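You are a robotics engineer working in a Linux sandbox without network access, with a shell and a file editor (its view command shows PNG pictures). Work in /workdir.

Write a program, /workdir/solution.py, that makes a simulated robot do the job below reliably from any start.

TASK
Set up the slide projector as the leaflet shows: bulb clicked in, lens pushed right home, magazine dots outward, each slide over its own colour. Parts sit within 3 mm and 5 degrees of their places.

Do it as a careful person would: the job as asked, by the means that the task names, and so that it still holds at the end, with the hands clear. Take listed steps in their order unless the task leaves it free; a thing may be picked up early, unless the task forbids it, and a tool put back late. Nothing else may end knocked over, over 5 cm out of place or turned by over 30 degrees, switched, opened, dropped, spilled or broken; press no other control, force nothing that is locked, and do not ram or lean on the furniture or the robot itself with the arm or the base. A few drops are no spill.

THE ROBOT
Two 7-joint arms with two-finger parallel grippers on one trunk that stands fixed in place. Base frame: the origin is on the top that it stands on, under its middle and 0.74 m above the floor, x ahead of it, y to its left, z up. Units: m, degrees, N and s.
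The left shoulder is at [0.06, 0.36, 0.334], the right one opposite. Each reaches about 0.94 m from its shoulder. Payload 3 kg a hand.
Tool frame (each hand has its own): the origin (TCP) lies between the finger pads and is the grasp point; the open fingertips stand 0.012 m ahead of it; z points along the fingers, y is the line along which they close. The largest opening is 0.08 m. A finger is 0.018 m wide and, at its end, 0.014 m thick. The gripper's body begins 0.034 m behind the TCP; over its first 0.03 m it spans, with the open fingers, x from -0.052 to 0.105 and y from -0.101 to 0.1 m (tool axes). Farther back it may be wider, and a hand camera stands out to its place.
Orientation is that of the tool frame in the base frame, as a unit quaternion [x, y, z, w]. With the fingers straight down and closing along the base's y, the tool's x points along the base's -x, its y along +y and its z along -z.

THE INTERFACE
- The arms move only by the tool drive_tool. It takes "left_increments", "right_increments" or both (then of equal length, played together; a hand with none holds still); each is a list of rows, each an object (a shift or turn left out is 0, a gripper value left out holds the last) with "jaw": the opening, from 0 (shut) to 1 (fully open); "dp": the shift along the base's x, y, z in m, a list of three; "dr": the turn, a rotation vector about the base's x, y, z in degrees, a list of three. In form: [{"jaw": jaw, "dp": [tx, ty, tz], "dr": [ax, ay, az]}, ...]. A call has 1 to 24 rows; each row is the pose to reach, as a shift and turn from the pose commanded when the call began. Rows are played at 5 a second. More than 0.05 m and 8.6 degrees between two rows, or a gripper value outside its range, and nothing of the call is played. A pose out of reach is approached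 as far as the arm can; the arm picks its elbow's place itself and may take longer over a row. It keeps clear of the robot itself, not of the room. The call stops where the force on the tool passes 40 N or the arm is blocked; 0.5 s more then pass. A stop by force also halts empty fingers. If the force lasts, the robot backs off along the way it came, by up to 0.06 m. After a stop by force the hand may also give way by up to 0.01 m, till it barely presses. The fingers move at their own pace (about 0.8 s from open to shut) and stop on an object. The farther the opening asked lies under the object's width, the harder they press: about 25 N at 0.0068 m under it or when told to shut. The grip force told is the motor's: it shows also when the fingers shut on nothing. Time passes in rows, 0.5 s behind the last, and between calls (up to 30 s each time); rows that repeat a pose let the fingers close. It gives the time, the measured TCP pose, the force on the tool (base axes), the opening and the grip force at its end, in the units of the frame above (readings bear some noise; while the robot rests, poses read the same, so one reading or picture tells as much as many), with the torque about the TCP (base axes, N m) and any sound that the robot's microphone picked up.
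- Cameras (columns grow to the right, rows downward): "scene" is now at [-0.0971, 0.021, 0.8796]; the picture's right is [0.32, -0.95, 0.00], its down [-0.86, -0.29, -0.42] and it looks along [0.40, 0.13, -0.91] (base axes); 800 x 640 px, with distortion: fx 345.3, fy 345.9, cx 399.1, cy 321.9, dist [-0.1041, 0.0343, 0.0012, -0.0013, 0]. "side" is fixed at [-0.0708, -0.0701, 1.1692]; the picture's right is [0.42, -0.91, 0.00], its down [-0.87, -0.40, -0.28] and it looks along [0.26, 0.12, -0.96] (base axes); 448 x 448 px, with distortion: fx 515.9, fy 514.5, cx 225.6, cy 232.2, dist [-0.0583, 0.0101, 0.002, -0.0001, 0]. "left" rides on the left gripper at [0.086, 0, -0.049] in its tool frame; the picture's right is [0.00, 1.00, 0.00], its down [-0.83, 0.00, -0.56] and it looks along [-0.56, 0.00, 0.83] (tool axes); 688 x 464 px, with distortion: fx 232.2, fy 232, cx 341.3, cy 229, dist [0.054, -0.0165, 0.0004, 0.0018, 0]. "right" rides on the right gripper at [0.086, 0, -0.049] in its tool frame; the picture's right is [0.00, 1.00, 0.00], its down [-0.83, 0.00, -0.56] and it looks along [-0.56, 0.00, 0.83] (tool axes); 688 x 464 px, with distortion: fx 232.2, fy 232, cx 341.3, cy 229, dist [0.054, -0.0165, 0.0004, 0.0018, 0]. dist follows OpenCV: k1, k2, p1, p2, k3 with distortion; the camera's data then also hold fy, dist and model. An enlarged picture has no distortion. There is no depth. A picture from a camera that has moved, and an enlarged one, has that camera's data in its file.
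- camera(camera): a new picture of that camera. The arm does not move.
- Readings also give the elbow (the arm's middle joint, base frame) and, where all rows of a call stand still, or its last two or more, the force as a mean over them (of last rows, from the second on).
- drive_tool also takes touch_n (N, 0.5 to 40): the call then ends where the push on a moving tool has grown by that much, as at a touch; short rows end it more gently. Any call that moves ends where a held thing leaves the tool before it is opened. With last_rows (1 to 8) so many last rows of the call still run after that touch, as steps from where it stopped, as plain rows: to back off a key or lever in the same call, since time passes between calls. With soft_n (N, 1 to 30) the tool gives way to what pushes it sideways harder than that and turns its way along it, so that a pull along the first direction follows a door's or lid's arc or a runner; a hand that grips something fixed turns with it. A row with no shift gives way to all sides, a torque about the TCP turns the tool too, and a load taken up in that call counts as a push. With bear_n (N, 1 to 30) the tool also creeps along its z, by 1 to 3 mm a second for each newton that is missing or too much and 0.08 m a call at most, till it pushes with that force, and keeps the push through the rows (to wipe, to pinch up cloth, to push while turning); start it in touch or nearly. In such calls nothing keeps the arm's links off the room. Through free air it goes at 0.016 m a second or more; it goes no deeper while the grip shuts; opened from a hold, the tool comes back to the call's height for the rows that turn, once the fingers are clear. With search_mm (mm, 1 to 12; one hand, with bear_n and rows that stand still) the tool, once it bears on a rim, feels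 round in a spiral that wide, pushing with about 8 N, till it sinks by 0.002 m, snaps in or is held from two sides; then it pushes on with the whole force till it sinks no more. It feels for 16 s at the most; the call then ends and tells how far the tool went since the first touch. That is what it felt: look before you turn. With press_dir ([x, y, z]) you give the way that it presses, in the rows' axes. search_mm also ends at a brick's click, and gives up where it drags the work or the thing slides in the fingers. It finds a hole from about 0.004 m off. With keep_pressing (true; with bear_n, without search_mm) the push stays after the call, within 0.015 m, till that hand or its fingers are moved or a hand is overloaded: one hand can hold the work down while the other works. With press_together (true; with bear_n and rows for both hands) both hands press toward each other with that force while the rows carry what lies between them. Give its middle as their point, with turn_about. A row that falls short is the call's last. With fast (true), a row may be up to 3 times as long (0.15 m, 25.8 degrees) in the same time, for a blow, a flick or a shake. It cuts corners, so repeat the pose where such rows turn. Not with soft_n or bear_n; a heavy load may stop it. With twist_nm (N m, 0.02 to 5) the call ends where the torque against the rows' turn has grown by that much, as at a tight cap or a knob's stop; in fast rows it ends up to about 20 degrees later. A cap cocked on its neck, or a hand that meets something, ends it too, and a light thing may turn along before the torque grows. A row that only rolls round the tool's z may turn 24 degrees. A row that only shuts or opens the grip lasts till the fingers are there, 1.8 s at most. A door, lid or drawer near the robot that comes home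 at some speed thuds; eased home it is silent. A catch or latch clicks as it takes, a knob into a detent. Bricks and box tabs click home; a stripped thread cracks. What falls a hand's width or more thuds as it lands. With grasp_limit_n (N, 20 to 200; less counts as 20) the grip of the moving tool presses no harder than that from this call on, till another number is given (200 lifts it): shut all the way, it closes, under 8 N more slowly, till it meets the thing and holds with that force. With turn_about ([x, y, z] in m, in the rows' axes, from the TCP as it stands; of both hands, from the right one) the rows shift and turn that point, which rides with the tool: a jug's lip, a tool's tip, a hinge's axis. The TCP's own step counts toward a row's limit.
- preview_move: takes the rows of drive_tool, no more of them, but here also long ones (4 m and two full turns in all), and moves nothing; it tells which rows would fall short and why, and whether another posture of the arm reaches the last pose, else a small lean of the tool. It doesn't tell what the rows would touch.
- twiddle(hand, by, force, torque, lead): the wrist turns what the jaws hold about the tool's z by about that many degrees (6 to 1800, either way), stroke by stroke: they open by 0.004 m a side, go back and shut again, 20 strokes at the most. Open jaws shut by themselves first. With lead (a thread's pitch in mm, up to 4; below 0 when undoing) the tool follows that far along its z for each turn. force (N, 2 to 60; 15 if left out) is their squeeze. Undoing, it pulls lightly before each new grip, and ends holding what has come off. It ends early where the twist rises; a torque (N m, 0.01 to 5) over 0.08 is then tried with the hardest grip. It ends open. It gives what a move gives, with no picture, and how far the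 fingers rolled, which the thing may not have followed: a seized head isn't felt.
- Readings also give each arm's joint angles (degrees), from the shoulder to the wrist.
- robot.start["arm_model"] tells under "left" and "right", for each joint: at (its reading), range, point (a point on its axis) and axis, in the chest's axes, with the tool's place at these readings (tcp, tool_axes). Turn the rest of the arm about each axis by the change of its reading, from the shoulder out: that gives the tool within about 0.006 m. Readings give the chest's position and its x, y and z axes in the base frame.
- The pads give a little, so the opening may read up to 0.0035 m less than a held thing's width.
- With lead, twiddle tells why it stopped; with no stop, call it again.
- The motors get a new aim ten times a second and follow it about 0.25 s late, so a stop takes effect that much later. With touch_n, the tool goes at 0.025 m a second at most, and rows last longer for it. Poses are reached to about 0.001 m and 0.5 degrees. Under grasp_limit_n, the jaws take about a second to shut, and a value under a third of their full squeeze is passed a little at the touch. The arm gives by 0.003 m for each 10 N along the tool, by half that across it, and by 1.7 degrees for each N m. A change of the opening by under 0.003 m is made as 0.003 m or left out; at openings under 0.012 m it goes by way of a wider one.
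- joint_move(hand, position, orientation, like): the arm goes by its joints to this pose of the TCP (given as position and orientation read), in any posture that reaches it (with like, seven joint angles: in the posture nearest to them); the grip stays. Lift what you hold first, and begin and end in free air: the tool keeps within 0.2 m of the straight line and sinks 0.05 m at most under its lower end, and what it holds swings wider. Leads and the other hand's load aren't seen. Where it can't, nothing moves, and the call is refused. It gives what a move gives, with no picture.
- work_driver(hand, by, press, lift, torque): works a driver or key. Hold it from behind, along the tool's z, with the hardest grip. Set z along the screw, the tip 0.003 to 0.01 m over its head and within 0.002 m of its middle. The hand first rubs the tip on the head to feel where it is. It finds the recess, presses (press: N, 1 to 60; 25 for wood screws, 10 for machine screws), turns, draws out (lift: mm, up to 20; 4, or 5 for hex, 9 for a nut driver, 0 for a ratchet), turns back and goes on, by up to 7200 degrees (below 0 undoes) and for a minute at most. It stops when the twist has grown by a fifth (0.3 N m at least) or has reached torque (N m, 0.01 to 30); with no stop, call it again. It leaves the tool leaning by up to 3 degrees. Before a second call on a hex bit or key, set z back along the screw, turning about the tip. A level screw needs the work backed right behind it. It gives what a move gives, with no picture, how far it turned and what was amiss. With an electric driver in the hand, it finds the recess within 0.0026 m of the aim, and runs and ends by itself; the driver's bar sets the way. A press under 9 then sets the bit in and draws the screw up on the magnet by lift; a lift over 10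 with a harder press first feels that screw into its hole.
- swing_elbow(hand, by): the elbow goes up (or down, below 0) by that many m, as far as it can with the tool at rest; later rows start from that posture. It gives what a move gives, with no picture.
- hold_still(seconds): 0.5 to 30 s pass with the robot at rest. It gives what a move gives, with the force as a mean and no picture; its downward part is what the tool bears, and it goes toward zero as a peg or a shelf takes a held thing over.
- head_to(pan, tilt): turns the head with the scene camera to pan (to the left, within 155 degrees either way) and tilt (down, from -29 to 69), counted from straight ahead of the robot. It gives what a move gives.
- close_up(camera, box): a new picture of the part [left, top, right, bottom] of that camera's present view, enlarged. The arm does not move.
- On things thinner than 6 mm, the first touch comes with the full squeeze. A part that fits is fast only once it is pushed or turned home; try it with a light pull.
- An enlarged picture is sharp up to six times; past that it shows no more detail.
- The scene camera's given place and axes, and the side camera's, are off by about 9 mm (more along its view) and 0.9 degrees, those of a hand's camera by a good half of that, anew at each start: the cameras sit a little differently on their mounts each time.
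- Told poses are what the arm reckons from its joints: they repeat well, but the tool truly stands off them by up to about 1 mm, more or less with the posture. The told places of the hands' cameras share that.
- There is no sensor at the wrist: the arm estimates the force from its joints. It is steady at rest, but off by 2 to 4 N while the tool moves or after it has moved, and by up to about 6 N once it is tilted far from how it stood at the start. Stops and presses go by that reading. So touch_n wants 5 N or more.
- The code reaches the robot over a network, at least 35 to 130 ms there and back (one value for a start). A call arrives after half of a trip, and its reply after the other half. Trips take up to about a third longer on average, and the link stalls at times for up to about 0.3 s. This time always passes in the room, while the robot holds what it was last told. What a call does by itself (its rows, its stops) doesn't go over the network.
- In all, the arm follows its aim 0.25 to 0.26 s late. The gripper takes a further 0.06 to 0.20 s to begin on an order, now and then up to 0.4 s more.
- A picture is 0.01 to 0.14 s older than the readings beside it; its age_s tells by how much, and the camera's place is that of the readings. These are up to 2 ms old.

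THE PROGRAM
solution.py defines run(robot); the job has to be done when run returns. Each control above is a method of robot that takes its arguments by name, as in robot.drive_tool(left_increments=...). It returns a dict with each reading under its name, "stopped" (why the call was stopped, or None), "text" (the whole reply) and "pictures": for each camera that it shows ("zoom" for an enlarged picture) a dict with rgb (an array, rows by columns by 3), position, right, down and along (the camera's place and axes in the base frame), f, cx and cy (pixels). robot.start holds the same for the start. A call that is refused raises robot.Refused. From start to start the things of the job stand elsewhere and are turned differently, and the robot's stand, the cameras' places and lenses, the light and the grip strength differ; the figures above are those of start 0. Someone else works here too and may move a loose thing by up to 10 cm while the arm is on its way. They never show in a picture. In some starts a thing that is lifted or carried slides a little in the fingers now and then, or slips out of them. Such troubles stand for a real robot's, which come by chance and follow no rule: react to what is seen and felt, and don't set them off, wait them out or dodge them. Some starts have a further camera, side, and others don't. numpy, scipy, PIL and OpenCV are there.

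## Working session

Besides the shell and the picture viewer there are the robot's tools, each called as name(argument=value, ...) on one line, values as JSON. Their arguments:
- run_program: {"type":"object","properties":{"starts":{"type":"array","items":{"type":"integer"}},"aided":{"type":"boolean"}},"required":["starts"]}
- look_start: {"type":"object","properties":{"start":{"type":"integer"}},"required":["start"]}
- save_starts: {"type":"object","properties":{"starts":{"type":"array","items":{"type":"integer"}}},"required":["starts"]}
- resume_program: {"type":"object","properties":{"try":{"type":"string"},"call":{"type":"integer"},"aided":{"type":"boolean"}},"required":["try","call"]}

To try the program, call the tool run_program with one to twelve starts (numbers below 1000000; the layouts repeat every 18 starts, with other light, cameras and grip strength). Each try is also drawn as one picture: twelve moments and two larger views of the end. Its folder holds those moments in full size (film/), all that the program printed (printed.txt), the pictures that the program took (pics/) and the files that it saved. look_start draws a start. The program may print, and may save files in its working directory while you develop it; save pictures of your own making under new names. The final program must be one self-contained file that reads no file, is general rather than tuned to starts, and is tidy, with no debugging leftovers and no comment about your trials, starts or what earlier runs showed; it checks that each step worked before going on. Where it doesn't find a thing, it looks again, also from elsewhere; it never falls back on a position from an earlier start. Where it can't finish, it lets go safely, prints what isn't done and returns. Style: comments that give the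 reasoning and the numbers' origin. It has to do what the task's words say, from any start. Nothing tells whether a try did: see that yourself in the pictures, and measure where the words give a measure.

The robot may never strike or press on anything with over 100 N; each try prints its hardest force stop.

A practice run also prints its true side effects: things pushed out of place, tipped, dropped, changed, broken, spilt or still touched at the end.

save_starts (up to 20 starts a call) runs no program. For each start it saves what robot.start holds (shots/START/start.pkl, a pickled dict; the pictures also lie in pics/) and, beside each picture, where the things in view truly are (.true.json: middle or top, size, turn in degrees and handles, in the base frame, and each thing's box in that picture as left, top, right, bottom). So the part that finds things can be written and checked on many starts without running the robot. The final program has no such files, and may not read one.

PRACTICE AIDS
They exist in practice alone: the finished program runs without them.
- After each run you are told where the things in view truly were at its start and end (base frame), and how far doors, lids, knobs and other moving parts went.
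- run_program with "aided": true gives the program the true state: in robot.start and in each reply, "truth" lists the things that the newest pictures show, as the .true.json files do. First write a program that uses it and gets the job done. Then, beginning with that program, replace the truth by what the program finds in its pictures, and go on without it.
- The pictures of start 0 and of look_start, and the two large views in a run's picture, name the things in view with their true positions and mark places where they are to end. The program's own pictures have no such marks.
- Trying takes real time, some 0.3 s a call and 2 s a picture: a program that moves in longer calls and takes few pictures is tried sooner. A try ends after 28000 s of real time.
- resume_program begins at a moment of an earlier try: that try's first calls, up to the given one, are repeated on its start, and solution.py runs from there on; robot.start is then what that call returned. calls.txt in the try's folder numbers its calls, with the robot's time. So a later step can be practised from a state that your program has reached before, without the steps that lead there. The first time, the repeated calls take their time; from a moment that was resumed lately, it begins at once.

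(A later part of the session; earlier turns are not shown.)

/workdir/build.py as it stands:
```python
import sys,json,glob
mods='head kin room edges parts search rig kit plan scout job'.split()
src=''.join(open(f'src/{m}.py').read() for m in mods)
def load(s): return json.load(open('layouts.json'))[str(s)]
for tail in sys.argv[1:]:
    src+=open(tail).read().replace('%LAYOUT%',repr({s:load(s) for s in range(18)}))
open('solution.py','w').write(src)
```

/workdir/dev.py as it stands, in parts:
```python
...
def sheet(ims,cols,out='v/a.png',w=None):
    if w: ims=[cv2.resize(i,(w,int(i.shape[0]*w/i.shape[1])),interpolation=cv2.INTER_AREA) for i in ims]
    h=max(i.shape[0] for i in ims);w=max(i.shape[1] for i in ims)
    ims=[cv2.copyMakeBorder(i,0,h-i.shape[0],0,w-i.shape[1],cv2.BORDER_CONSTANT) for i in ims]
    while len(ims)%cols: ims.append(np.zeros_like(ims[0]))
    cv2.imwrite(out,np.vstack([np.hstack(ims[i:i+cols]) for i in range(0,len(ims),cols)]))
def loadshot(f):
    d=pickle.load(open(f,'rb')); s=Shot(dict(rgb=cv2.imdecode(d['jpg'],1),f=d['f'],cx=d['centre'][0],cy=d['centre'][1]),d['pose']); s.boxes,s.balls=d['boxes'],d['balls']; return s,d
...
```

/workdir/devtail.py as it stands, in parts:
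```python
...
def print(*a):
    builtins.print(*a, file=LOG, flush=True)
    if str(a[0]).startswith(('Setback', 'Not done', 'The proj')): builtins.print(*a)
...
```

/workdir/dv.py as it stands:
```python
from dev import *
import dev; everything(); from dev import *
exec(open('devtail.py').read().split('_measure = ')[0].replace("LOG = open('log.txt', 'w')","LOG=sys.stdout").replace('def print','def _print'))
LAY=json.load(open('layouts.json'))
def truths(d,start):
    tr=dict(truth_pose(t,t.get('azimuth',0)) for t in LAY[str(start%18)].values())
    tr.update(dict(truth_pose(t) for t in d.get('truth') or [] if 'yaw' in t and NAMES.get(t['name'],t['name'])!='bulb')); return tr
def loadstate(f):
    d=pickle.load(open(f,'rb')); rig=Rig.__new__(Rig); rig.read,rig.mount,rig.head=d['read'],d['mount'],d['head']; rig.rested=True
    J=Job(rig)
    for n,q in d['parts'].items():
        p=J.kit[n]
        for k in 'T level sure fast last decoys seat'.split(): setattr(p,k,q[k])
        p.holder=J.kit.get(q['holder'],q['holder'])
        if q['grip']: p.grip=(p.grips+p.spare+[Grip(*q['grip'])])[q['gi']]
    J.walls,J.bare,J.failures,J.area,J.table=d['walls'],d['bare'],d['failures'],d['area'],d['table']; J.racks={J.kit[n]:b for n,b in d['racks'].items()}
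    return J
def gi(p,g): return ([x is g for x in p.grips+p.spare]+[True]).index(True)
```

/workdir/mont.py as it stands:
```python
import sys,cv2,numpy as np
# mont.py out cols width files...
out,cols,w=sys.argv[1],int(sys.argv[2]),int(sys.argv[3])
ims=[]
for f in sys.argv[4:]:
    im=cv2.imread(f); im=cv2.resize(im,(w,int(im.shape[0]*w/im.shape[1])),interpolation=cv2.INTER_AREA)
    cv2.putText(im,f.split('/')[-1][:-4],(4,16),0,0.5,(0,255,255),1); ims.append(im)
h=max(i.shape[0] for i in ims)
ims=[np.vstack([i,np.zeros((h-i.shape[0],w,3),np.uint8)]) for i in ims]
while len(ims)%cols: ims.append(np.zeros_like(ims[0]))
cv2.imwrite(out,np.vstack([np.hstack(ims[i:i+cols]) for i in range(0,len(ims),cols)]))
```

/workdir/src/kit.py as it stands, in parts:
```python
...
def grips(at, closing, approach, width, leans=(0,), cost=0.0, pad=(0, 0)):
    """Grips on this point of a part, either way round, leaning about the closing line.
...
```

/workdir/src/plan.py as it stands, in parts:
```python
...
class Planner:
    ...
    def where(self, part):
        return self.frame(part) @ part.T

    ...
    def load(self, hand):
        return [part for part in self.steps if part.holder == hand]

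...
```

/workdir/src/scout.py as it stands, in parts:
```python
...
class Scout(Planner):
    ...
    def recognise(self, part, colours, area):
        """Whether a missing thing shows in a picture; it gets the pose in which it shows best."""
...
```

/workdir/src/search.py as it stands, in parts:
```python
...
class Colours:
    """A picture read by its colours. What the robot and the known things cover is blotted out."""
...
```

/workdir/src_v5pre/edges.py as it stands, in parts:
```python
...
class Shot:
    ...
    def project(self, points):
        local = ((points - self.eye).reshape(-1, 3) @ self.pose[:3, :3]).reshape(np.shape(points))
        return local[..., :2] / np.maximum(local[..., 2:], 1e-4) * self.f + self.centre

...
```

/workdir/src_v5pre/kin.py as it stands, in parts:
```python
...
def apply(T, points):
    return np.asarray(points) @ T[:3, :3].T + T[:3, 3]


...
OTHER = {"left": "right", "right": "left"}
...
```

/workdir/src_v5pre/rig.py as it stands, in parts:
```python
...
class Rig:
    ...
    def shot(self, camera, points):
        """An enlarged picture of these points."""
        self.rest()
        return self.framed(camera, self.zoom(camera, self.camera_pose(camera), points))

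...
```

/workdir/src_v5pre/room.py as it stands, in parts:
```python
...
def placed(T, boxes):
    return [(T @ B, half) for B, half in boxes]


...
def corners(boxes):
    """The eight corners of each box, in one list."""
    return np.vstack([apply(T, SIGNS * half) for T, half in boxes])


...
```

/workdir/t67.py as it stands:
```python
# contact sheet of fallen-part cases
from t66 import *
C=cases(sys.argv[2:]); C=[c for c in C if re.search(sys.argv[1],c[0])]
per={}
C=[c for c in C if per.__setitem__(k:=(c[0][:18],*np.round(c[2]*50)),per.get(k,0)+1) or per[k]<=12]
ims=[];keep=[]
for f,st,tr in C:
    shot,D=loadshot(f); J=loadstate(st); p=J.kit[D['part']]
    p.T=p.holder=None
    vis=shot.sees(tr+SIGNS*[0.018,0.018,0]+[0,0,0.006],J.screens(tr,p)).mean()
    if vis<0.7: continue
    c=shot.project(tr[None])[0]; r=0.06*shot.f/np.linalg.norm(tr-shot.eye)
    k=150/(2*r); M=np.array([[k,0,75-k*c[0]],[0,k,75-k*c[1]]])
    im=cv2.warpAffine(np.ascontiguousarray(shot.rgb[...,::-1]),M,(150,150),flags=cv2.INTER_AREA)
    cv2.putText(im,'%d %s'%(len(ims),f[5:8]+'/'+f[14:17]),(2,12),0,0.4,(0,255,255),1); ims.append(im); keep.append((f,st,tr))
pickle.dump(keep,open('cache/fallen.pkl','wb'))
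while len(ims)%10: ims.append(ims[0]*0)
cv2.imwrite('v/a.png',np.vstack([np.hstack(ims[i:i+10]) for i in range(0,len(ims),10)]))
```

run_program(starts=[400,401,402,403,404,405,406,412,414], aided=true)

```text
start 400: the program ran to its end; ended at 803 s after 528 calls; force stops 0; side effects: none; picture: runs/051_start400/film.png
truly, at the start (base frame, m): slide projector middle [0.2, 0.019, 0.059], turned 10.0 degrees; condenser lens middle [0.218, 0.247, 0.03], turned -104.0 degrees; heat filter middle [0.207, 0.204, 0.03], turned -104.0 degrees; lamp house cover middle [0.321, 0.271, 0.048], turned -89.0 degrees; projection lens middle [0.333, -0.193, 0.03], turned -79.0 degrees; slide magazine middle [0.459, -0.253, 0.014], turned -12.0 degrees; red slide middle [0.241, -0.255, 0.029], turned -73.0 degrees; white slide middle [0.209, -0.152, 0.029], turned -73.0 degrees; blue slide middle [0.251, -0.289, 0.029], turned -73.0 degrees; yellow slide middle [0.22, -0.186, 0.029], turned -73.0 degrees; green slide middle [0.23, -0.22, 0.029], turned -73.0 degrees; projector bulb middle [0.332, 0.445, 0.014], turned 127.0 degrees; leaflet middle [0.519, 0.062, 0.133], turned -90.0 degrees; lens cradle middle [0.334, -0.197, 0.008], turned -79.0 degrees; slide rack middle [0.23, -0.22, 0.009], turned -73.0 degrees
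truly, at the end (base frame, m): slide projector middle [0.2, 0.019, 0.059], turned 10.0 degrees; condenser lens middle [0.14, 0.051, 0.084], turned 10.0 degrees; heat filter middle [0.175, 0.058, 0.084], turned 10.0 degrees; lamp house cover middle [0.138, 0.051, 0.098], turned 10.0 degrees; projection lens middle [0.267, 0.073, 0.083], turned 10.0 degrees; slide magazine middle [0.21, -0.035, 0.064], turned 10.0 degrees; red slide middle [0.166, -0.042, 0.079], turned 10.0 degrees; white slide middle [0.188, -0.039, 0.079], turned 10.0 degrees; blue slide middle [0.21, -0.036, 0.079], turned 10.0 degrees; yellow slide middle [0.231, -0.031, 0.079], turned 10.0 degrees; green slide middle [0.253, -0.029, 0.079], turned 10.0 degrees; projector bulb middle [0.101, 0.044, 0.088], turned 39.0 degrees
Setback: the left arm would come too near the robot.
Setback: the blue slide seems to have slipped.
The projector is set up.

start 401: the program ran to its end; ended at 688 s after 454 calls; force stops 0; side effects: none; picture: runs/051_start401/film.png
truly, at the start (base frame, m): slide projector middle [0.253, -0.03, 0.059], turned 4.0 degrees; condenser lens middle [0.205, 0.253, 0.03], turned -115.0 degrees; heat filter middle [0.186, 0.213, 0.03], turned -115.0 degrees; lamp house cover middle [0.393, 0.203, 0.048], turned -77.0 degrees; projection lens middle [0.518, -0.281, 0.023], turned 64.0 degrees; slide magazine middle [0.409, -0.422, 0.014], turned -63.0 degrees; red slide middle [0.268, -0.293, 0.029], turned -93.0 degrees; white slide middle [0.272, -0.186, 0.029], turned -93.0 degrees; blue slide middle [0.266, -0.329, 0.029], turned -93.0 degrees; yellow slide middle [0.271, -0.222, 0.029], turned -93.0 degrees; green slide middle [0.269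, -0.257, 0.029], turned -93.0 degrees; projector bulb middle [0.39, 0.379, 0.014], turned 172.0 degrees; leaflet middle [0.627, 0.027, 0.133], turned -95.0 degrees; lens cradle middle [0.425, -0.225, 0.008], turned -90.0 degrees; slide rack middle [0.269, -0.257, 0.009], turned -93.0 degrees
truly, at the end (base frame, m): slide projector middle [0.253, -0.03, 0.059], turned 4.0 degrees; condenser lens middle [0.196, 0.009, 0.084], turned 4.0 degrees; heat filter middle [0.232, 0.011, 0.084], turned 4.0 degrees; lamp house cover middle [0.196, 0.009, 0.098], turned 4.0 degrees; projection lens middle [0.325, 0.017, 0.083], turned 4.0 degrees; slide magazine middle [0.257, -0.084, 0.064], turned 3.0 degrees; red slide middle [0.213, -0.086, 0.079], turned 3.0 degrees; white slide middle [0.235, -0.086, 0.079], turned 3.0 degrees; blue slide middle [0.257, -0.085, 0.079], turned 3.0 degrees; yellow slide middle [0.279, -0.082, 0.079], turned 3.0 degrees; green slide middle [0.301, -0.082, 0.079], turned 3.0 degrees; projector bulb middle [0.157, 0.006, 0.088], turned -27.0 degrees
The projector is set up.

start 402: the program ran to its end; ended at 958 s after 604 calls; force stops 0; side effects: none; picture: runs/051_start402/film.png
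truly, at the start (base frame, m): slide projector middle [0.309, -0.217, 0.059], turned -93.0 degrees; condenser lens middle [0.18, 0.016, 0.03], turned -108.0 degrees; heat filter middle [0.167, -0.026, 0.03], turned -108.0 degrees; lamp house cover middle [0.373, 0.08, 0.048], turned 81.0 degrees; projection lens middle [0.5, -0.444, 0.023], turned 91.0 degrees; slide magazine middle [0.448, -0.571, 0.014], turned 59.0 degrees; red slide middle [0.271, -0.519, 0.029], turned -85.0 degrees; white slide middle [0.261, -0.412, 0.029], turned -85.0 degrees; blue slide middle [0.275, -0.555, 0.029], turned -85.0 degrees; yellow slide middle [0.265, -0.448, 0.029], turned -85.0 degrees; green slide middle [0.268, -0.483, 0.029], turned -85.0 degrees; projector bulb middle [0.111, 0.185, 0.014], turned -165.0 degrees; leaflet middle [0.611, -0.172, 0.133], turned -88.0 degrees; lens cradle middle [0.425, -0.425, 0.008], turned -90.0 degrees; slide rack middle [0.268, -0.483, 0.009], turned -85.0 degrees
truly, at the end (base frame, m): slide projector middle [0.309, -0.217, 0.059], turned -93.0 degrees; condenser lens middle [0.353, -0.165, 0.084], turned -93.0 degrees; heat filter middle [0.352, -0.2, 0.084], turned -92.0 degrees; lamp house cover middle [0.353, -0.163, 0.098], turned 88.0 degrees; projection lens middle [0.347, -0.293, 0.083], turned -93.0 degrees; slide magazine middle [0.256, -0.213, 0.064], turned -92.0 degrees; red slide middle [0.257, -0.17, 0.079], turned -92.0 degrees; white slide middle [0.258, -0.192, 0.079], turned -92.0 degrees; blue slide middle [0.257, -0.213, 0.079], turned -92.0 degrees; yellow slide middle [0.255, -0.235, 0.079], turned -92.0 degrees; green slide middle [0.255, -0.257, 0.079], turned -92.0 degrees; projector bulb middle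 [0.355, -0.126, 0.088], turned 52.0 degrees; slide rack middle [0.268, -0.483, 0.009], turned -85.0 degrees; lens cradle middle [0.425, -0.425, 0.008], turned -90.0 degrees
Setback: the blue slide doesn't go in.
The projector is set up.

start 403: the program ran to its end; ended at 668 s after 442 calls; force stops 0; side effects: none; picture: runs/051_start403/film.png
truly, at the start (base frame, m): slide projector middle [0.233, 0.094, 0.059], turned -25.0 degrees; condenser lens middle [0.298, 0.364, 0.03], turned -112.0 degrees; heat filter middle [0.281, 0.323, 0.03], turned -112.0 degrees; lamp house cover middle [0.445, 0.424, 0.048], turned -27.0 degrees; projection lens middle [0.328, -0.139, 0.03], turned -113.0 degrees; slide magazine middle [0.326, -0.308, 0.014], turned -147.0 degrees; red slide middle [0.177, -0.232, 0.029], turned -77.0 degrees; white slide middle [0.152, -0.126, 0.029], turned -77.0 degrees; blue slide middle [0.185, -0.267, 0.029], turned -77.0 degrees; yellow slide middle [0.161, -0.161, 0.029], turned -77.0 degrees; green slide middle [0.169, -0.197, 0.029], turned -77.0 degrees; projector bulb middle [0.035, 0.508, 0.014], turned -17.0 degrees; glass rack middle [0.29, 0.344, 0.01], turned -112.0 degrees; leaflet middle [0.531, 0.091, 0.133], turned -96.0 degrees; lamp block middle [0.16, 0.445, 0.01], turned -90.0 degrees; lens cradle middle [0.326, -0.143, 0.008], turned -113.0 degrees
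truly, at the end (base frame, m): slide projector middle [0.233, 0.094, 0.059], turned -25.0 degrees; condenser lens middle [0.202, 0.155, 0.084], turned -25.0 degrees; heat filter middle [0.234, 0.139, 0.084], turned -25.0 degrees; lamp house cover middle [0.2, 0.155, 0.098], turned -25.0 degrees; projection lens middle [0.319, 0.1, 0.083], turned -25.0 degrees; slide magazine middle [0.211, 0.044, 0.064], turned -25.0 degrees; red slide middle [0.171, 0.062, 0.079], turned 155.0 degrees; white slide middle [0.191, 0.054, 0.079], turned -25.0 degrees; blue slide middle [0.21, 0.043, 0.079], turned -24.0 degrees; yellow slide middle [0.231, 0.035, 0.079], turned -25.0 degrees; green slide middle [0.251, 0.025, 0.079], turned -25.0 degrees
Setback: the left arm would come too near the robot.
The projector is set up.

start 404: the program ran to its end; ended at 724 s after 478 calls; force stops 0; side effects: none; picture: runs/051_start404/film.png
truly, at the start (base frame, m): slide projector middle [0.287, 0.183, 0.059], turned -8.0 degrees; condenser lens middle [0.257, 0.405, 0.03], turned -57.0 degrees; heat filter middle [0.281, 0.368, 0.03], turned -57.0 degrees; lamp house cover middle [0.412, 0.446, 0.048], turned -62.0 degrees; projection lens middle [0.463, -0.007, 0.03], turned -93.0 degrees; slide magazine middle [0.387, -0.141, 0.014], turned 21.0 degrees; red slide middle [0.25, -0.096, 0.029], turned -62.0 degrees; white slide middle [0.199, -0.001, 0.029], turned -62.0 degrees; blue slide middle [0.267, -0.128, 0.029], turned -62.0 degrees; yellow slide middle [0.216, -0.032, 0.029], turned -62.0 degrees; green slide middle [0.233, -0.064, 0.029], turned -62.0 degrees; projector bulb middle [0.136, 0.537, 0.014], turned 153.0 degrees; lens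 cradle middle [0.463, -0.011, 0.008], turned -93.0 degrees; leaflet middle [0.631, 0.257, 0.133], turned -92.0 degrees; slide rack middle [0.233, -0.064, 0.009], turned -62.0 degrees; glass rack middle [0.269, 0.387, 0.01], turned -57.0 degrees
truly, at the end (base frame, m): slide projector middle [0.287, 0.183, 0.059], turned -8.0 degrees; condenser lens middle [0.239, 0.232, 0.084], turned -8.0 degrees; heat filter middle [0.275, 0.227, 0.084], turned -8.0 degrees; lamp house cover middle [0.238, 0.233, 0.098], turned -8.0 degrees; projection lens middle [0.367, 0.214, 0.083], turned -8.0 degrees; slide magazine middle [0.28, 0.129, 0.064], turned -8.0 degrees; red slide middle [0.236, 0.135, 0.079], turned -8.0 degrees; white slide middle [0.258, 0.132, 0.079], turned -8.0 degrees; blue slide middle [0.28, 0.129, 0.079], turned -8.0 degrees; yellow slide middle [0.301, 0.126, 0.079], turned -8.0 degrees; green slide middle [0.323, 0.122, 0.079], turned -8.0 degrees; projector bulb middle [0.201, 0.237, 0.088], turned -76.0 degrees; lamp block middle [0.26, 0.545, 0.01], turned -90.0 degrees; glass rack middle [0.269, 0.386, 0.01], turned -57.0 degrees
Setback: the bulb seems to have slipped.
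Setback: the white slide seems to have slipped.
The projector is set up.

start 405: the program ran to its end; ended at 959 s after 594 calls; force stops 0; side effects: none; picture: runs/051_start405/film.png
truly, at the start (base frame, m): slide projector middle [0.354, 0.034, 0.059], turned -167.0 degrees; condenser lens middle [0.222, 0.239, 0.03], turned -92.0 degrees; heat filter middle [0.22, 0.195, 0.03], turned -92.0 degrees; lamp house cover middle [0.38, 0.278, 0.048], turned 59.0 degrees; projection lens middle [0.447, -0.154, 0.03], turned -93.0 degrees; slide magazine middle [0.476, -0.282, 0.014], turned 84.0 degrees; red slide middle [0.219, -0.3, 0.029], turned -54.0 degrees; white slide middle [0.154, -0.213, 0.029], turned -54.0 degrees; blue slide middle [0.24, -0.329, 0.029], turned -54.0 degrees; yellow slide middle [0.176, -0.242, 0.029], turned -54.0 degrees; green slide middle [0.197, -0.271, 0.029], turned -54.0 degrees; projector bulb middle [0.139, 0.213, 0.014], turned -74.0 degrees; leaflet middle [0.632, 0.007, 0.133], turned -91.0 degrees; lens cradle middle [0.446, -0.158, 0.008], turned -93.0 degrees; slide rack middle [0.197, -0.271, 0.009], turned -54.0 degrees
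truly, at the end (base frame, m): slide projector middle [0.354, 0.034, 0.059], turned -167.0 degrees; condenser lens middle [0.417, 0.005, 0.084], turned -167.0 degrees; heat filter middle [0.381, -0.003, 0.084], turned -167.0 degrees; lamp house cover middle [0.417, 0.006, 0.098], turned 14.0 degrees; projection lens middle [0.291, -0.024, 0.083], turned -167.0 degrees; slide magazine middle [0.341, 0.087, 0.064], turned -167.0 degrees; red slide middle [0.384, 0.098, 0.079], turned -167.0 degrees; white slide middle [0.363, 0.092, 0.079], turned 14.0 degrees; blue slide middle [0.342, 0.088, 0.079], turned -167.0 degrees; yellow slide middle [0.319, 0.083, 0.079], turned -167.0 degrees; green slide middle [0.299, 0.077, 0.079], turned -166.0 degrees; projector bulb middle [0.454, 0.014, 0.088], turned 104.0 degrees
Setback: the bulb seems to have slipped.
Setback: the left arm would come too near the robot.
Setback: the left arm would come too near the robot.
Setback: the red slide seems to have slipped.
Setback: the yellow slide seems to have slipped.
Setback: something is in the way of the fingers at the white slide.
The projector is set up.

start 406: the program ran to its end; ended at 655 s after 425 calls; force stops 0; side effects: none; picture: runs/051_start406/film.png
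truly, at the start (base frame, m): slide projector middle [0.293, 0.167, 0.059], turned -100.0 degrees; condenser lens middle [0.197, 0.397, 0.03], turned -98.0 degrees; heat filter middle [0.191, 0.353, 0.03], turned -98.0 degrees; lamp house cover middle [0.388, 0.451, 0.048], turned -168.0 degrees; projection lens middle [0.472, 0.02, 0.023], turned -10.0 degrees; slide magazine middle [0.546, -0.215, 0.014], turned 114.0 degrees; red slide middle [0.28, -0.171, 0.029], turned -104.0 degrees; white slide middle [0.307, -0.066, 0.029], turned -104.0 degrees; blue slide middle [0.272, -0.206, 0.029], turned -104.0 degrees; yellow slide middle [0.298, -0.101, 0.029], turned -104.0 degrees; green slide middle [0.289, -0.136, 0.029], turned -104.0 degrees; projector bulb middle [0.325, 0.581, 0.014], turned -95.0 degrees; lamp block middle [0.26, 0.495, 0.01], turned -90.0 degrees; leaflet middle [0.628, 0.206, 0.133], turned -90.0 degrees; glass rack middle [0.194, 0.375, 0.01], turned -98.0 degrees
truly, at the end (base frame, m): slide projector middle [0.293, 0.167, 0.059], turned -100.0 degrees; condenser lens middle [0.343, 0.213, 0.084], turned -100.0 degrees; heat filter middle [0.338, 0.177, 0.084], turned -100.0 degrees; lamp house cover middle [0.342, 0.214, 0.098], turned 80.0 degrees; projection lens middle [0.322, 0.086, 0.083], turned -99.0 degrees; slide magazine middle [0.238, 0.176, 0.064], turned -99.0 degrees; red slide middle [0.245, 0.219, 0.079], turned -99.0 degrees; white slide middle [0.241, 0.197, 0.079], turned -99.0 degrees; blue slide middle [0.239, 0.175, 0.079], turned -99.0 degrees; yellow slide middle [0.235, 0.154, 0.079], turned -99.0 degrees; green slide middle [0.23, 0.132, 0.079], turned -99.0 degrees; projector bulb middle [0.349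, 0.251, 0.088], turned 56.0 degrees; lamp block middle [0.26, 0.495, 0.01], turned -90.0 degrees
The projector is set up.

start 412: the program ran to its end; ended at 932 s after 595 calls; force stops 0; side effects: none; picture: runs/051_start412/film.png
truly, at the start (base frame, m): slide projector middle [0.301, 0.176, 0.059], turned -88.0 degrees; condenser lens middle [0.232, 0.393, 0.03], turned -106.0 degrees; heat filter middle [0.22, 0.351, 0.03], turned -106.0 degrees; lamp house cover middle [0.36, 0.434, 0.048], turned 100.0 degrees; projection lens middle [0.403, -0.007, 0.022], turned 100.0 degrees; slide magazine middle [0.302, -0.242, 0.014], turned 69.0 degrees; red slide middle [0.255, -0.097, 0.029], turned -114.0 degrees; white slide middle [0.3, 0.001, 0.029], turned -114.0 degrees; blue slide middle [0.241, -0.13, 0.029], turned -114.0 degrees; yellow slide middle [0.285, -0.032, 0.029], turned -114.0 degrees; green slide middle [0.27, -0.064, 0.029], turned -114.0 degrees; projector bulb middle [0.059, 0.484, 0.014], turned 71.0 degrees; leaflet middle [0.565, 0.152, 0.133], turned -87.0 degrees; lens cradle middle [0.374, -0.077, 0.008], turned -90.0 degrees; slide rack middle [0.27, -0.064, 0.009], turned -114.0 degrees; lamp block middle [0.21, 0.495, 0.01], turned -90.0 degrees
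truly, at the end (base frame, m): slide projector middle [0.301, 0.176, 0.059], turned -88.0 degrees; condenser lens middle [0.341, 0.232, 0.084], turned -88.0 degrees; heat filter middle [0.343, 0.196, 0.084], turned -88.0 degrees; lamp house cover middle [0.341, 0.232, 0.098], turned 92.0 degrees; projection lens middle [0.345, 0.102, 0.083], turned -89.0 degrees; slide magazine middle [0.246, 0.176, 0.064], turned -88.0 degrees; red slide middle [0.245, 0.22, 0.079], turned -89.0 degrees; white slide middle [0.245, 0.197, 0.079], turned -88.0 degrees; blue slide middle [0.246, 0.175, 0.079], turned -88.0 degrees; yellow slide middle [0.248, 0.154, 0.079], turned -88.0 degrees; green slide middle [0.247, 0.132, 0.079], turned -88.0 degrees; lamp block middle [0.21, 0.495, 0.01], turned -90.0 degrees
Setback: the condenser seems to have slipped.
Setback: the left hand didn't get there: stopped in row 6 (left hand): the held thing left the tool; the commanded pose is now the measured one.
Setback: the red slide seems to have slipped.
The projector is set up.

start 414: the program ran to its end; ended at 816 s after 509 calls; force stops 0; side effects: none; picture: runs/051_start414/film.png
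truly, at the start (base frame, m): slide projector middle [0.215, 0.152, 0.059], turned -6.0 degrees; condenser lens middle [0.21, 0.4, 0.03], turned -82.0 degrees; heat filter middle [0.216, 0.356, 0.03], turned -82.0 degrees; lamp house cover middle [0.343, 0.424, 0.048], turned -12.0 degrees; projection lens middle [0.347, -0.053, 0.028], turned -145.0 degrees; slide magazine middle [0.382, -0.212, 0.014], turned 105.0 degrees; red slide middle [0.189, -0.155, 0.029], turned -62.0 degrees; white slide middle [0.138, -0.06, 0.029], turned -62.0 degrees; blue slide middle [0.206, -0.187, 0.029], turned -62.0 degrees; yellow slide middle [0.155, -0.092, 0.029], turned -62.0 degrees; green slide middle [0.172, -0.124, 0.029], turned -62.0 degrees; projector bulb middle [0.315, 0.535, 0.014], turned 85.0 degrees; lamp block middle [0.21, 0.495, 0.01], turned -90.0 degrees; glass rack middle [0.213, 0.378, 0.01], turned -82.0 degrees
truly, at the end (base frame, m): slide projector middle [0.215, 0.152, 0.059], turned -6.0 degrees; condenser lens middle [0.166, 0.199, 0.084], turned 174.0 degrees; heat filter middle [0.202, 0.196, 0.084], turned -6.0 degrees; lamp house cover middle [0.166, 0.2, 0.098], turned 174.0 degrees; projection lens middle [0.294, 0.186, 0.083], turned -6.0 degrees; slide magazine middle [0.209, 0.099, 0.064], turned -6.0 degrees; red slide middle [0.165, 0.103, 0.079], turned -6.0 degrees; white slide middle [0.187, 0.102, 0.079], turned -6.0 degrees; blue slide middle [0.209, 0.098, 0.079], turned -6.0 degrees; yellow slide middle [0.231, 0.096, 0.079], turned -6.0 degrees; green slide middle [0.252, 0.094, 0.079], turned -6.0 degrees; projector bulb middle [0.127, 0.204, 0.088], turned -45.0 degrees; lamp block middle [0.21, 0.495, 0.01], turned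 -90.0 degrees
Setback: the green slide seems to have slipped.
The projector is set up.
```

```bash
cd /workdir && for d in runs/03[3-9]_* runs/04[0-4]_* runs/051_*; do [ -f $d/log.txt ] && awk -v d=$d '/^== install/{p=$3" "$4} /DROP/{drop=1} /^Setback.*(left the tool|slipped out)/{if(!drop)print d, p, substr($0,10,70)}' $d/log.txt; done | cut -c1-130; ls -d runs/03[3-9]_* runs/04[0-4]_* runs/051_* | cut -c6-8 | uniq -c | tr '\n' ' '
```

```text
runs/033_start57 blue slide the left hand didn't get there: stopped in row 8 (left hand): the held
runs/033_start6 blue slide the blue slide has slipped out.
runs/033_start6 blue slide the right arm didn't get there: stopped (right hand): the held thing l
runs/034_start170 magazine t the right hand didn't get there: stopped in row 8 (right hand): the he
runs/034_start57 magazine t the right arm didn't get there: stopped (right hand): the held thing l
runs/042_start207 green slide the green slide has slipped out.
runs/044_start219 blue slide the left arm didn't get there: stopped in row 18 (left hand): the held
runs/044_start220 heat filter the right hand didn't get there: stopped in row 6 (right hand): the he
runs/044_start221 green slide the left hand didn't get there: stopped in row 8 (left hand): the held
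runs/044_start221 green slide the left hand didn't get there: stopped in row 8 (left hand): the held
runs/044_start232 cover t the right hand didn't get there: stopped in row 7 (right hand): the he
runs/051_start412 lens t the left hand didn't get there: stopped in row 6 (left hand): the held
      6 033       6 034       1 035       1 036       1 037       1 038       1 039       1 040       1 041       9 042       1 043      10 044       9 051 
```

```bash
cd /workdir && grep -h "tilts" runs/045_*/log.txt | sort | uniq -c | sort -rn | head -12 | cut -c1-200; sed -i 's/r=0.06\*shot.f/r=float(os.environ.get("R",0.06))*shot.f/' t67.py; R=0.11 OMP_NUM_THREADS=1 python3 t67.py 'cover|magazine' '045_*'
```

```text
     11    tilts [('lamp house cover', 0, [164, 200, 98]), ('projection lens', 12, [294, 186, 83]), ('slide magazine', 180, [273, -39, 14])]
     10    tilts [('lamp house cover', 151, [375, 92, 46]), ('projection lens', 0, [500, -444, 23]), ('slide magazine', 0, [448, -571, 14])]
     10    tilts [('lamp house cover', 151, [159, 536, 46]), ('projection lens', 0, [328, -139, 30]), ('slide magazine', 0, [326, -308, 14])]
     10    tilts [('lamp house cover', 0, [313, 71, 98]), ('projection lens', 168, [349, -54, 83]), ('slide magazine', 87, [292, -248, 41])]
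      9    tilts [('lamp house cover', 0, [388, 150, 98]), ('projection lens', 11, [349, 26, 83]), ('slide magazine', 10, [284, 125, 69])]
      9    tilts [('lamp house cover', 0, [138, 51, 98]), ('projection lens', 36, [267, 73, 83]), ('slide magazine', 180, [315, -112, 14])]
      1    tilts [('lamp house cover', 90, [429, 393, 40]), ('projection lens', 0, [328, -139, 30]), ('slide magazine', 0, [326, -308, 14])]
      1    tilts [('lamp house cover', 0, [445, 424, 48]), ('projection lens', 0, [328, -139, 30]), ('slide magazine', 0, [326, -308, 14])]
      1    tilts [('lamp house cover', 0, [440, 365, 48]), ('projection lens', 8, [363, -119, 28]), ('slide magazine', 0, [466, -329, 14])]
      1    tilts [('lamp house cover', 0, [388, 150, 98]), ('projection lens', 11, [349, 26, 83]), ('slide magazine', 0, [486, -247, 14])]
      1    tilts [('lamp house cover', 0, [388, 150, 98]), ('projection lens', 11, [349, 26, 83]), ('slide magazine', 0, [485, -162, 14])]
      1    tilts [('lamp house cover', 0, [379, 54, 48]), ('projection lens', 0, [500, -444, 23]), ('slide magazine', 0, [448, -571, 14])]
```

View /workdir/v/a.png

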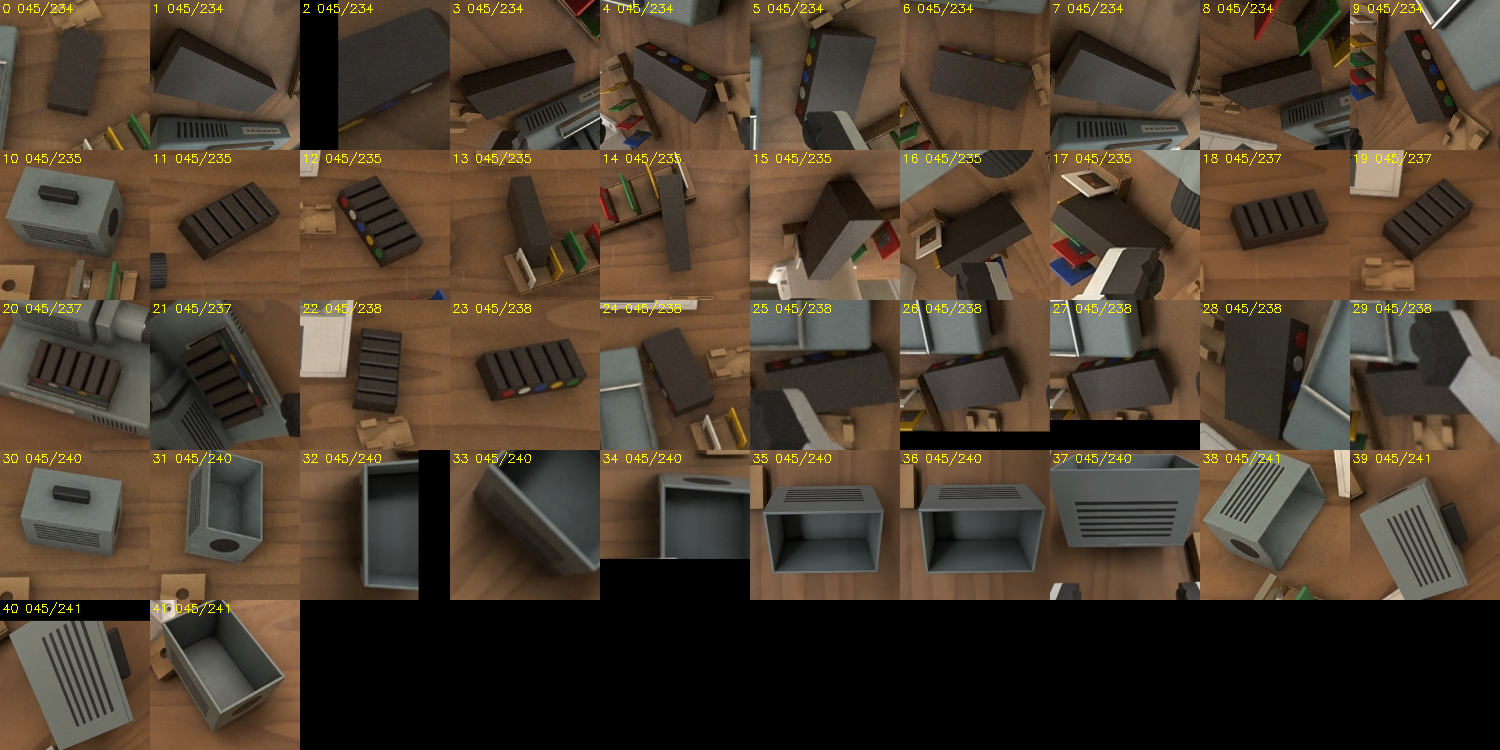

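```bash
cd /workdir; ls runs/051_start402/ | head -80 | tr '\n' ' '
```

```text
calls.txt f001_projector.jpg f001_projector.pkl f002_bulb.jpg f002_bulb.pkl f003_bulb.jpg f003_bulb.pkl f004_bulb.jpg f004_bulb.pkl f005_projector.jpg f005_projector.pkl f006_bulb.jpg f006_bulb.pkl f007_projector.jpg f007_projector.pkl f008_projector.jpg f008_projector.pkl f009_bulb.jpg f009_bulb.pkl f010_condenser.jpg f010_condenser.pkl f011_condenser.jpg f011_condenser.pkl f012_condenser.jpg f012_condenser.pkl f013_projector.jpg f013_projector.pkl f014_condenser.jpg f014_condenser.pkl f015_projector.jpg f015_projector.pkl f016_projector.jpg f016_projector.pkl f017_condenser.jpg f017_condenser.pkl f018_heat_filter.jpg f018_heat_filter.pkl f019_projector.jpg f019_projector.pkl f020_heat_filter.jpg f020_heat_filter.pkl f021_projector.jpg f021_projector.pkl f022_projector.jpg f022_projector.pkl f023_heat_filter.jpg f023_heat_filter.pkl f024_cover.jpg f024_cover.pkl f025_cover.jpg f025_cover.pkl f026_cover.jpg f026_cover.pkl f027_cover.jpg f027_cover.pkl f028_cover.jpg f028_cover.pkl f029_cover.jpg f029_cover.pkl f030_cover.jpg f030_cover.pkl f031_projector.jpg f031_projector.pkl f032_cover.jpg f032_cover.pkl f033_projector.jpg f033_projector.pkl f034_projector.jpg f034_projector.pkl f035_cover.jpg f035_cover.pkl f036_lens.jpg f036_lens.pkl f037_lens.jpg f037_lens.pkl f038_leaflet.jpg f038_leaflet.pkl f039_lens.jpg f039_lens.pkl f040_lens.jpg 
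```

```bash
cd /workdir && ls runs/051_start402/pics | head -30 | tr '\n' ' '; ls runs/051_start402/film; ls -d runs/00[0-9]_* | tr '\n' ' '; ls runs/001_*/pics runs/002_*/pics | head -40 | tr '\n' ' '; grep -n "leaflet" runs/051_*/log.txt | grep " f[0-9]*_leaflet" | head -8 | cut -c1-150
```

```text
000_left.json 000_left.png 000_right.json 000_right.png 000_scene.json 000_scene.png 000_side.json 000_side.png 010_zoom.json 010_zoom.png 011_zoom.json 011_zoom.png 012_zoom.json 012_zoom.png 013_zoom.json 013_zoom.png 017_zoom.json 017_zoom.png 018_zoom.json 018_zoom.png 019_zoom.json 019_zoom.png 020_zoom.json 020_zoom.png 025_zoom.json 025_zoom.png 034_zoom.json 034_zoom.png 041_zoom.json 041_zoom.png 00_0s.png
01_54s.png
02_78s.png
03_116s.png
04_170s.png
05_241s.png
06_302s.png
07_418s.png
08_584s.png
09_768s.png
10_855s.png
11_958s.png
runs/002_start0 runs/004_start1 runs/005_start1 runs/006_start1 runs/007_start1 runs/008_start5 runs/009_start0 runs/009_start13 runs/002_start0/pics: 000_left.json 000_left.png 000_right.json 000_right.png 000_scene.json 000_scene.png 000_side.json 000_side.png 001_zoom.json 001_zoom.png 002_zoom.json 002_zoom.png 003_zoom.json 003_zoom.png 004_zoom.json 004_zoom.png 005_zoom.json 005_zoom.png 006_zoom.json 006_zoom.png 007_zoom.json 007_zoom.png 008_zoom.json 008_zoom.png runs/051_start400/log.txt:111:    f051_leaflet refine found 0.88 share 0.37 moved [-0.9  4.5 -0.5] [-0.1 -0.   0.6] vs truth [ 0.8  2.8 -0.4]
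runs/051_start402/log.txt:79:    f038_leaflet refine found 0.80 share 0.14 moved [-2.1 -2.5 -0.4] [-0.1  0.   0. ] vs truth [ 0.9 -2.1 -0.5]
runs/051_start406/log.txt:74:    f034_leaflet refine found 0.80 share 0.39 moved [-3.2  0.4 -1. ] [-0.2 -0.  -0. ] vs truth [ 2.9 -0.3 -0.5]
runs/051_start412/log.txt:91:    f042_leaflet refine found 0.87 share 0.28 moved [-2.3  0.2 -0.6] [-0.  -0.   0.1] vs truth [ 2.  -0.6 -0.5]ls: cannot access 'runs/001_*/pics': No such file or directory
```

```bash
cd /workdir && python3 mont.py v/a.png 4 400 runs/002_start0/pics/00[1-8]_zoom.png && python3 - <<'E'
import cv2,json,glob
for f in sorted(glob.glob('runs/002_start0/pics/0*_zoom.png'))[:20]: print(f[-12:],cv2.imread(f).shape,end='; ')
E
```

```text
001_zoom.png (640, 800, 3); 002_zoom.png (640, 800, 3); 003_zoom.png (640, 800, 3); 004_zoom.png (640, 800, 3); 005_zoom.png (640, 800, 3); 006_zoom.png (640, 800, 3); 007_zoom.png (640, 800, 3); 008_zoom.png (640, 800, 3); 
```

View /workdir/v/a.png

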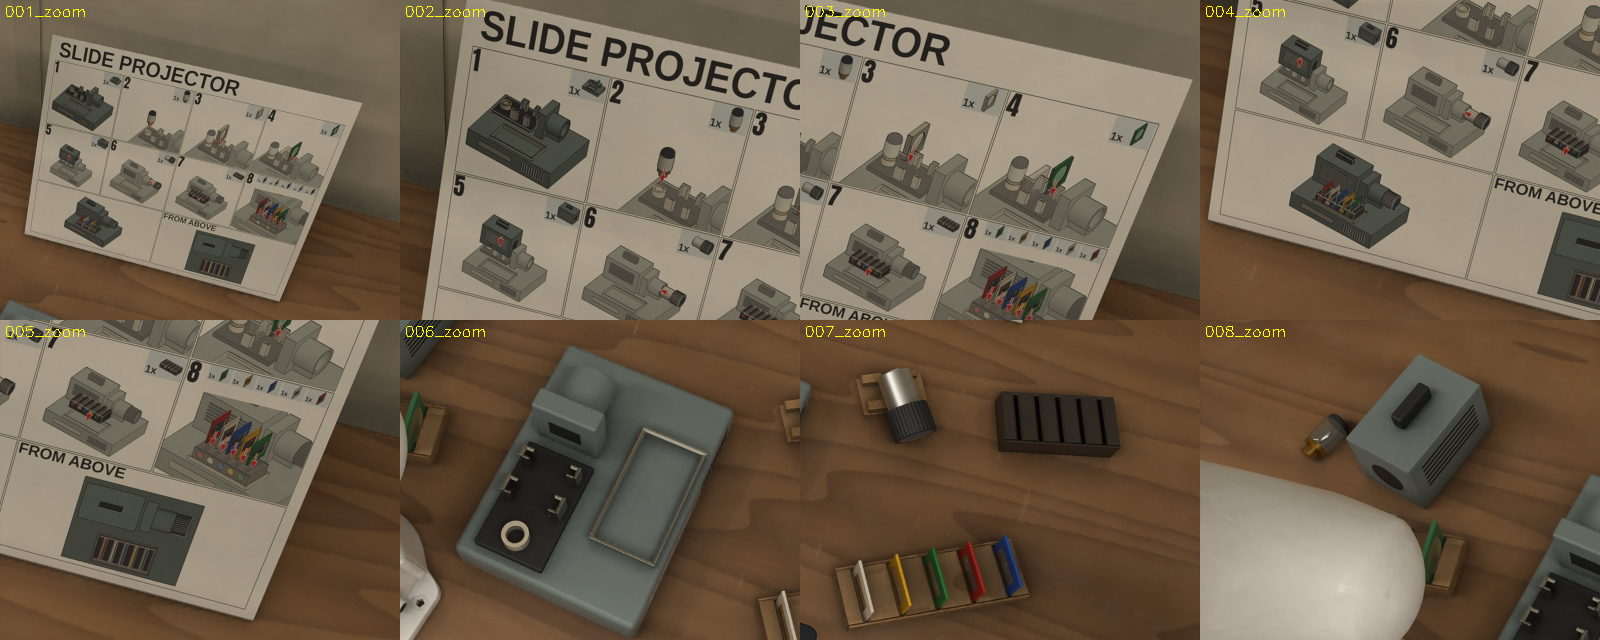

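```bash
cd /workdir && cat > t71.py <<'E'
from dv import *
ims=[]
for d,c in (('051_start404',(0.238,0.233,0.09)),('051_start414',(0.166,0.2,0.09)),('051_start401',(0.196,0.009,0.09)),('051_start405',(0.417,0.006,0.09))):
    f=sorted(glob.glob(f'runs/{d}/o*.pkl'))[-1]; shot,D=loadshot(f); tr=np.array(c)
    c=shot.project(tr[None])[0]; r=0.12*shot.f/np.linalg.norm(tr-shot.eye)
    k=380/(2*r); M=np.array([[k,0,190-k*c[0]],[0,k,190-k*c[1]]])
    im=cv2.warpAffine(np.ascontiguousarray(shot.rgb[...,::-1]),M,(380,380),flags=cv2.INTER_CUBIC); im=np.clip(im*1.4,0,255).astype(np.uint8)
    cv2.putText(im,d,(2,14),0,0.5,(0,255,255),1); ims.append(im)
sheet(ims,4)
E
python3 t71.py
```

```text
(no output)
```

View /workdir/v/a.png

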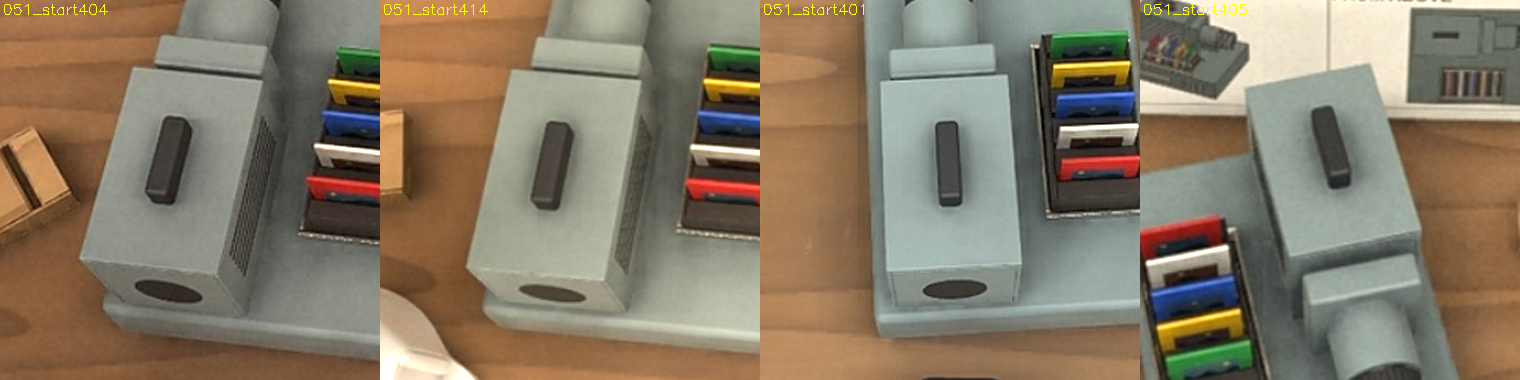

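```bash
cd /workdir && cat mkres.py && cat > t72.py <<'E'
from dv import *
import multiprocessing as mp
C=pickle.load(open('cache/fallen.pkl','rb'))
def one(k):
    f,st,tr=C[k]; shot,D=loadshot(f); J=loadstate(st); p=J.kit[D['part']]
    if p.T is not None: p.last=J.where(p)
    p.T=p.holder=None; p.decoys=[]; p.grip=p.grips[0]
    for o in J.kit.values():
        if o.holder in OTHER: o.T=o.holder=None
    log=[]; col=Colours(shot); cl=J.climb
    def climb(shot,part,starts,*a):
        r=cl(shot,part,starts,*a)
        if r[0]: log.append('[%d w%.3f f%.2f s%.2f tilt%.0f]'%(a[-1],r[0],r[1].found,r[1].share,np.degrees(np.arccos(r[1].T[2,2]))))
        return r
    J.climb=climb
    ok=J.recognise(p,col,J.area)
    if ok: c=corners(placed(p.T,p.boxes)); log.append('-> tilt %.0f e %.0f'%(np.degrees(np.arccos(p.T[2,2])),1000*np.linalg.norm(apply(p.T,[0,0,0.048 if p.name=='cover' else 0.014])-tr)))
    return '%d %s '%(k,ok)+' '.join(log)
if __name__=='__main__':
    with mp.Pool(2) as P: print('\n'.join(P.map(one,[int(a) for a in sys.argv[1:]],1)))
E
OMP_NUM_THREADS=1 python3 t72.py 0 1 4 6 9 11 13 14 20 21 24 26 30 31 35 38 39 41
```

```text
# usage: mkres.py runs/046_start246 [state] ["['condenser']"]
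import sys,glob,base64,zlib,os,pickle
d=sys.argv[1]; f=sorted(glob.glob(d+'/s*.pkl'))[-1] if len(sys.argv)<3 or sys.argv[2]=='-' else d+'/'+sys.argv[2]
only=sys.argv[3] if len(sys.argv)>3 else '[]'
st=pickle.load(open(f,'rb')); t=st['read']['time']
calls=[l.split() for l in open(d+'/calls.txt') if l[0].isdigit()]
n=max(int(c[0]) for c in calls if float(c[1])<=t+0.051)
print(f,'time',t,'call',n)
open('/tmp/res_now.py','w').write('''
import base64, zlib
STATE = %r
def run(robot):
    d = pickle.loads(zlib.decompress(base64.b64decode(STATE)))
    start = dict(robot.hold_still(seconds=0.5)); start['pictures'] = {c: robot.camera(camera=c)['pictures'][c] for c in ('left', 'right', 'scene')}
    robot.start = start
    rig = Rig(robot); rig.mount, rig.head, rig.head_aligned = d['mount'], d['head'], True
    J = Job(rig)
    for n, q in d['parts'].items():
        p = J.kit[n]
        for k in 'T level sure fast last decoys seat'.split(): setattr(p, k, q[k])
        p.holder = J.kit.get(q['holder'], q['holder'])
        if q['grip']: p.grip = Grip(*q['grip'])
        if p.holder is None and not p.level: p.sure = False
    J.walls, J.bare, J.area, J.table = d['walls'], d['bare'], d['area'], d['table']; J.racks = {J.kit[n]: b for n, b in d['racks'].items()}
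    only = %s
    if only: J.todo = lambda: [p for p in Job.todo(J) if p.name in only]
    J.run()
''' % (base64.b64encode(zlib.compress(open(f,'rb').read())).decode(), only))
os.system('python3 build.py devtail.py /tmp/res_now.py')
0 True [5 w0.030 f0.23 s1.00 tilt0] [12 w0.101 f0.77 s1.00 tilt70] -> tilt 70 e 80
1 True [5 w0.002 f0.24 s0.97 tilt0] [12 w0.074 f0.73 s1.00 tilt90] -> tilt 90 e 288
4 True [5 w0.002 f0.18 s1.00 tilt0] [12 w0.081 f0.64 s0.93 tilt90] -> tilt 90 e 318
6 False [5 w0.027 f0.25 s1.00 tilt0] [12 w0.027 f0.25 s1.00 tilt4]
9 True [5 w0.016 f0.33 s1.00 tilt0] [12 w0.035 f0.71 s0.66 tilt12] -> tilt 12 e 469
11 True [5 w0.164 f0.68 s1.00 tilt0] [12 w0.143 f0.64 s1.00 tilt0] -> tilt 0 e 14
13 True [5 w0.003 f0.17 s0.85 tilt0] [12 w0.030 f0.56 s1.00 tilt76] -> tilt 76 e 204
14 False [5 w0.003 f0.18 s0.92 tilt0] [12 w0.023 f0.34 s0.54 tilt84]
20 True [5 w0.001 f0.09 s0.92 tilt0] [12 w0.084 f0.65 s0.99 tilt167] -> tilt 167 e 21
21 True [5 w0.010 f0.25 s1.00 tilt0] [12 w0.020 f0.46 s0.94 tilt75] -> tilt 75 e 60
24 False [5 w0.036 f0.26 s1.00 tilt0] [12 w0.032 f0.24 s1.00 tilt1]
26 True [5 w0.009 f0.26 s1.00 tilt0] [12 w0.056 f0.79 s0.99 tilt99] -> tilt 99 e 192
30 True [5 w0.258 f0.79 s1.00 tilt0] [12 w0.261 f0.77 s1.00 tilt1] -> tilt 0 e 48
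31 False [5 w0.011 f0.39 s1.00 tilt0] [12 w0.056 f0.40 s0.66 tilt72]
35 True [12 w0.033 f0.62 s1.00 tilt98] -> tilt 98 e 53
38 False [5 w0.005 f0.24 s1.00 tilt0] [12 w0.093 f0.38 s0.98 tilt81]
39 False [5 w0.003 f0.32 s1.00 tilt0] [12 w0.032 f0.36 s0.63 tilt94]
41 False [5 w0.001 f0.19 s1.00 tilt0] [12 w0.038 f0.61 s0.37 tilt68]
```

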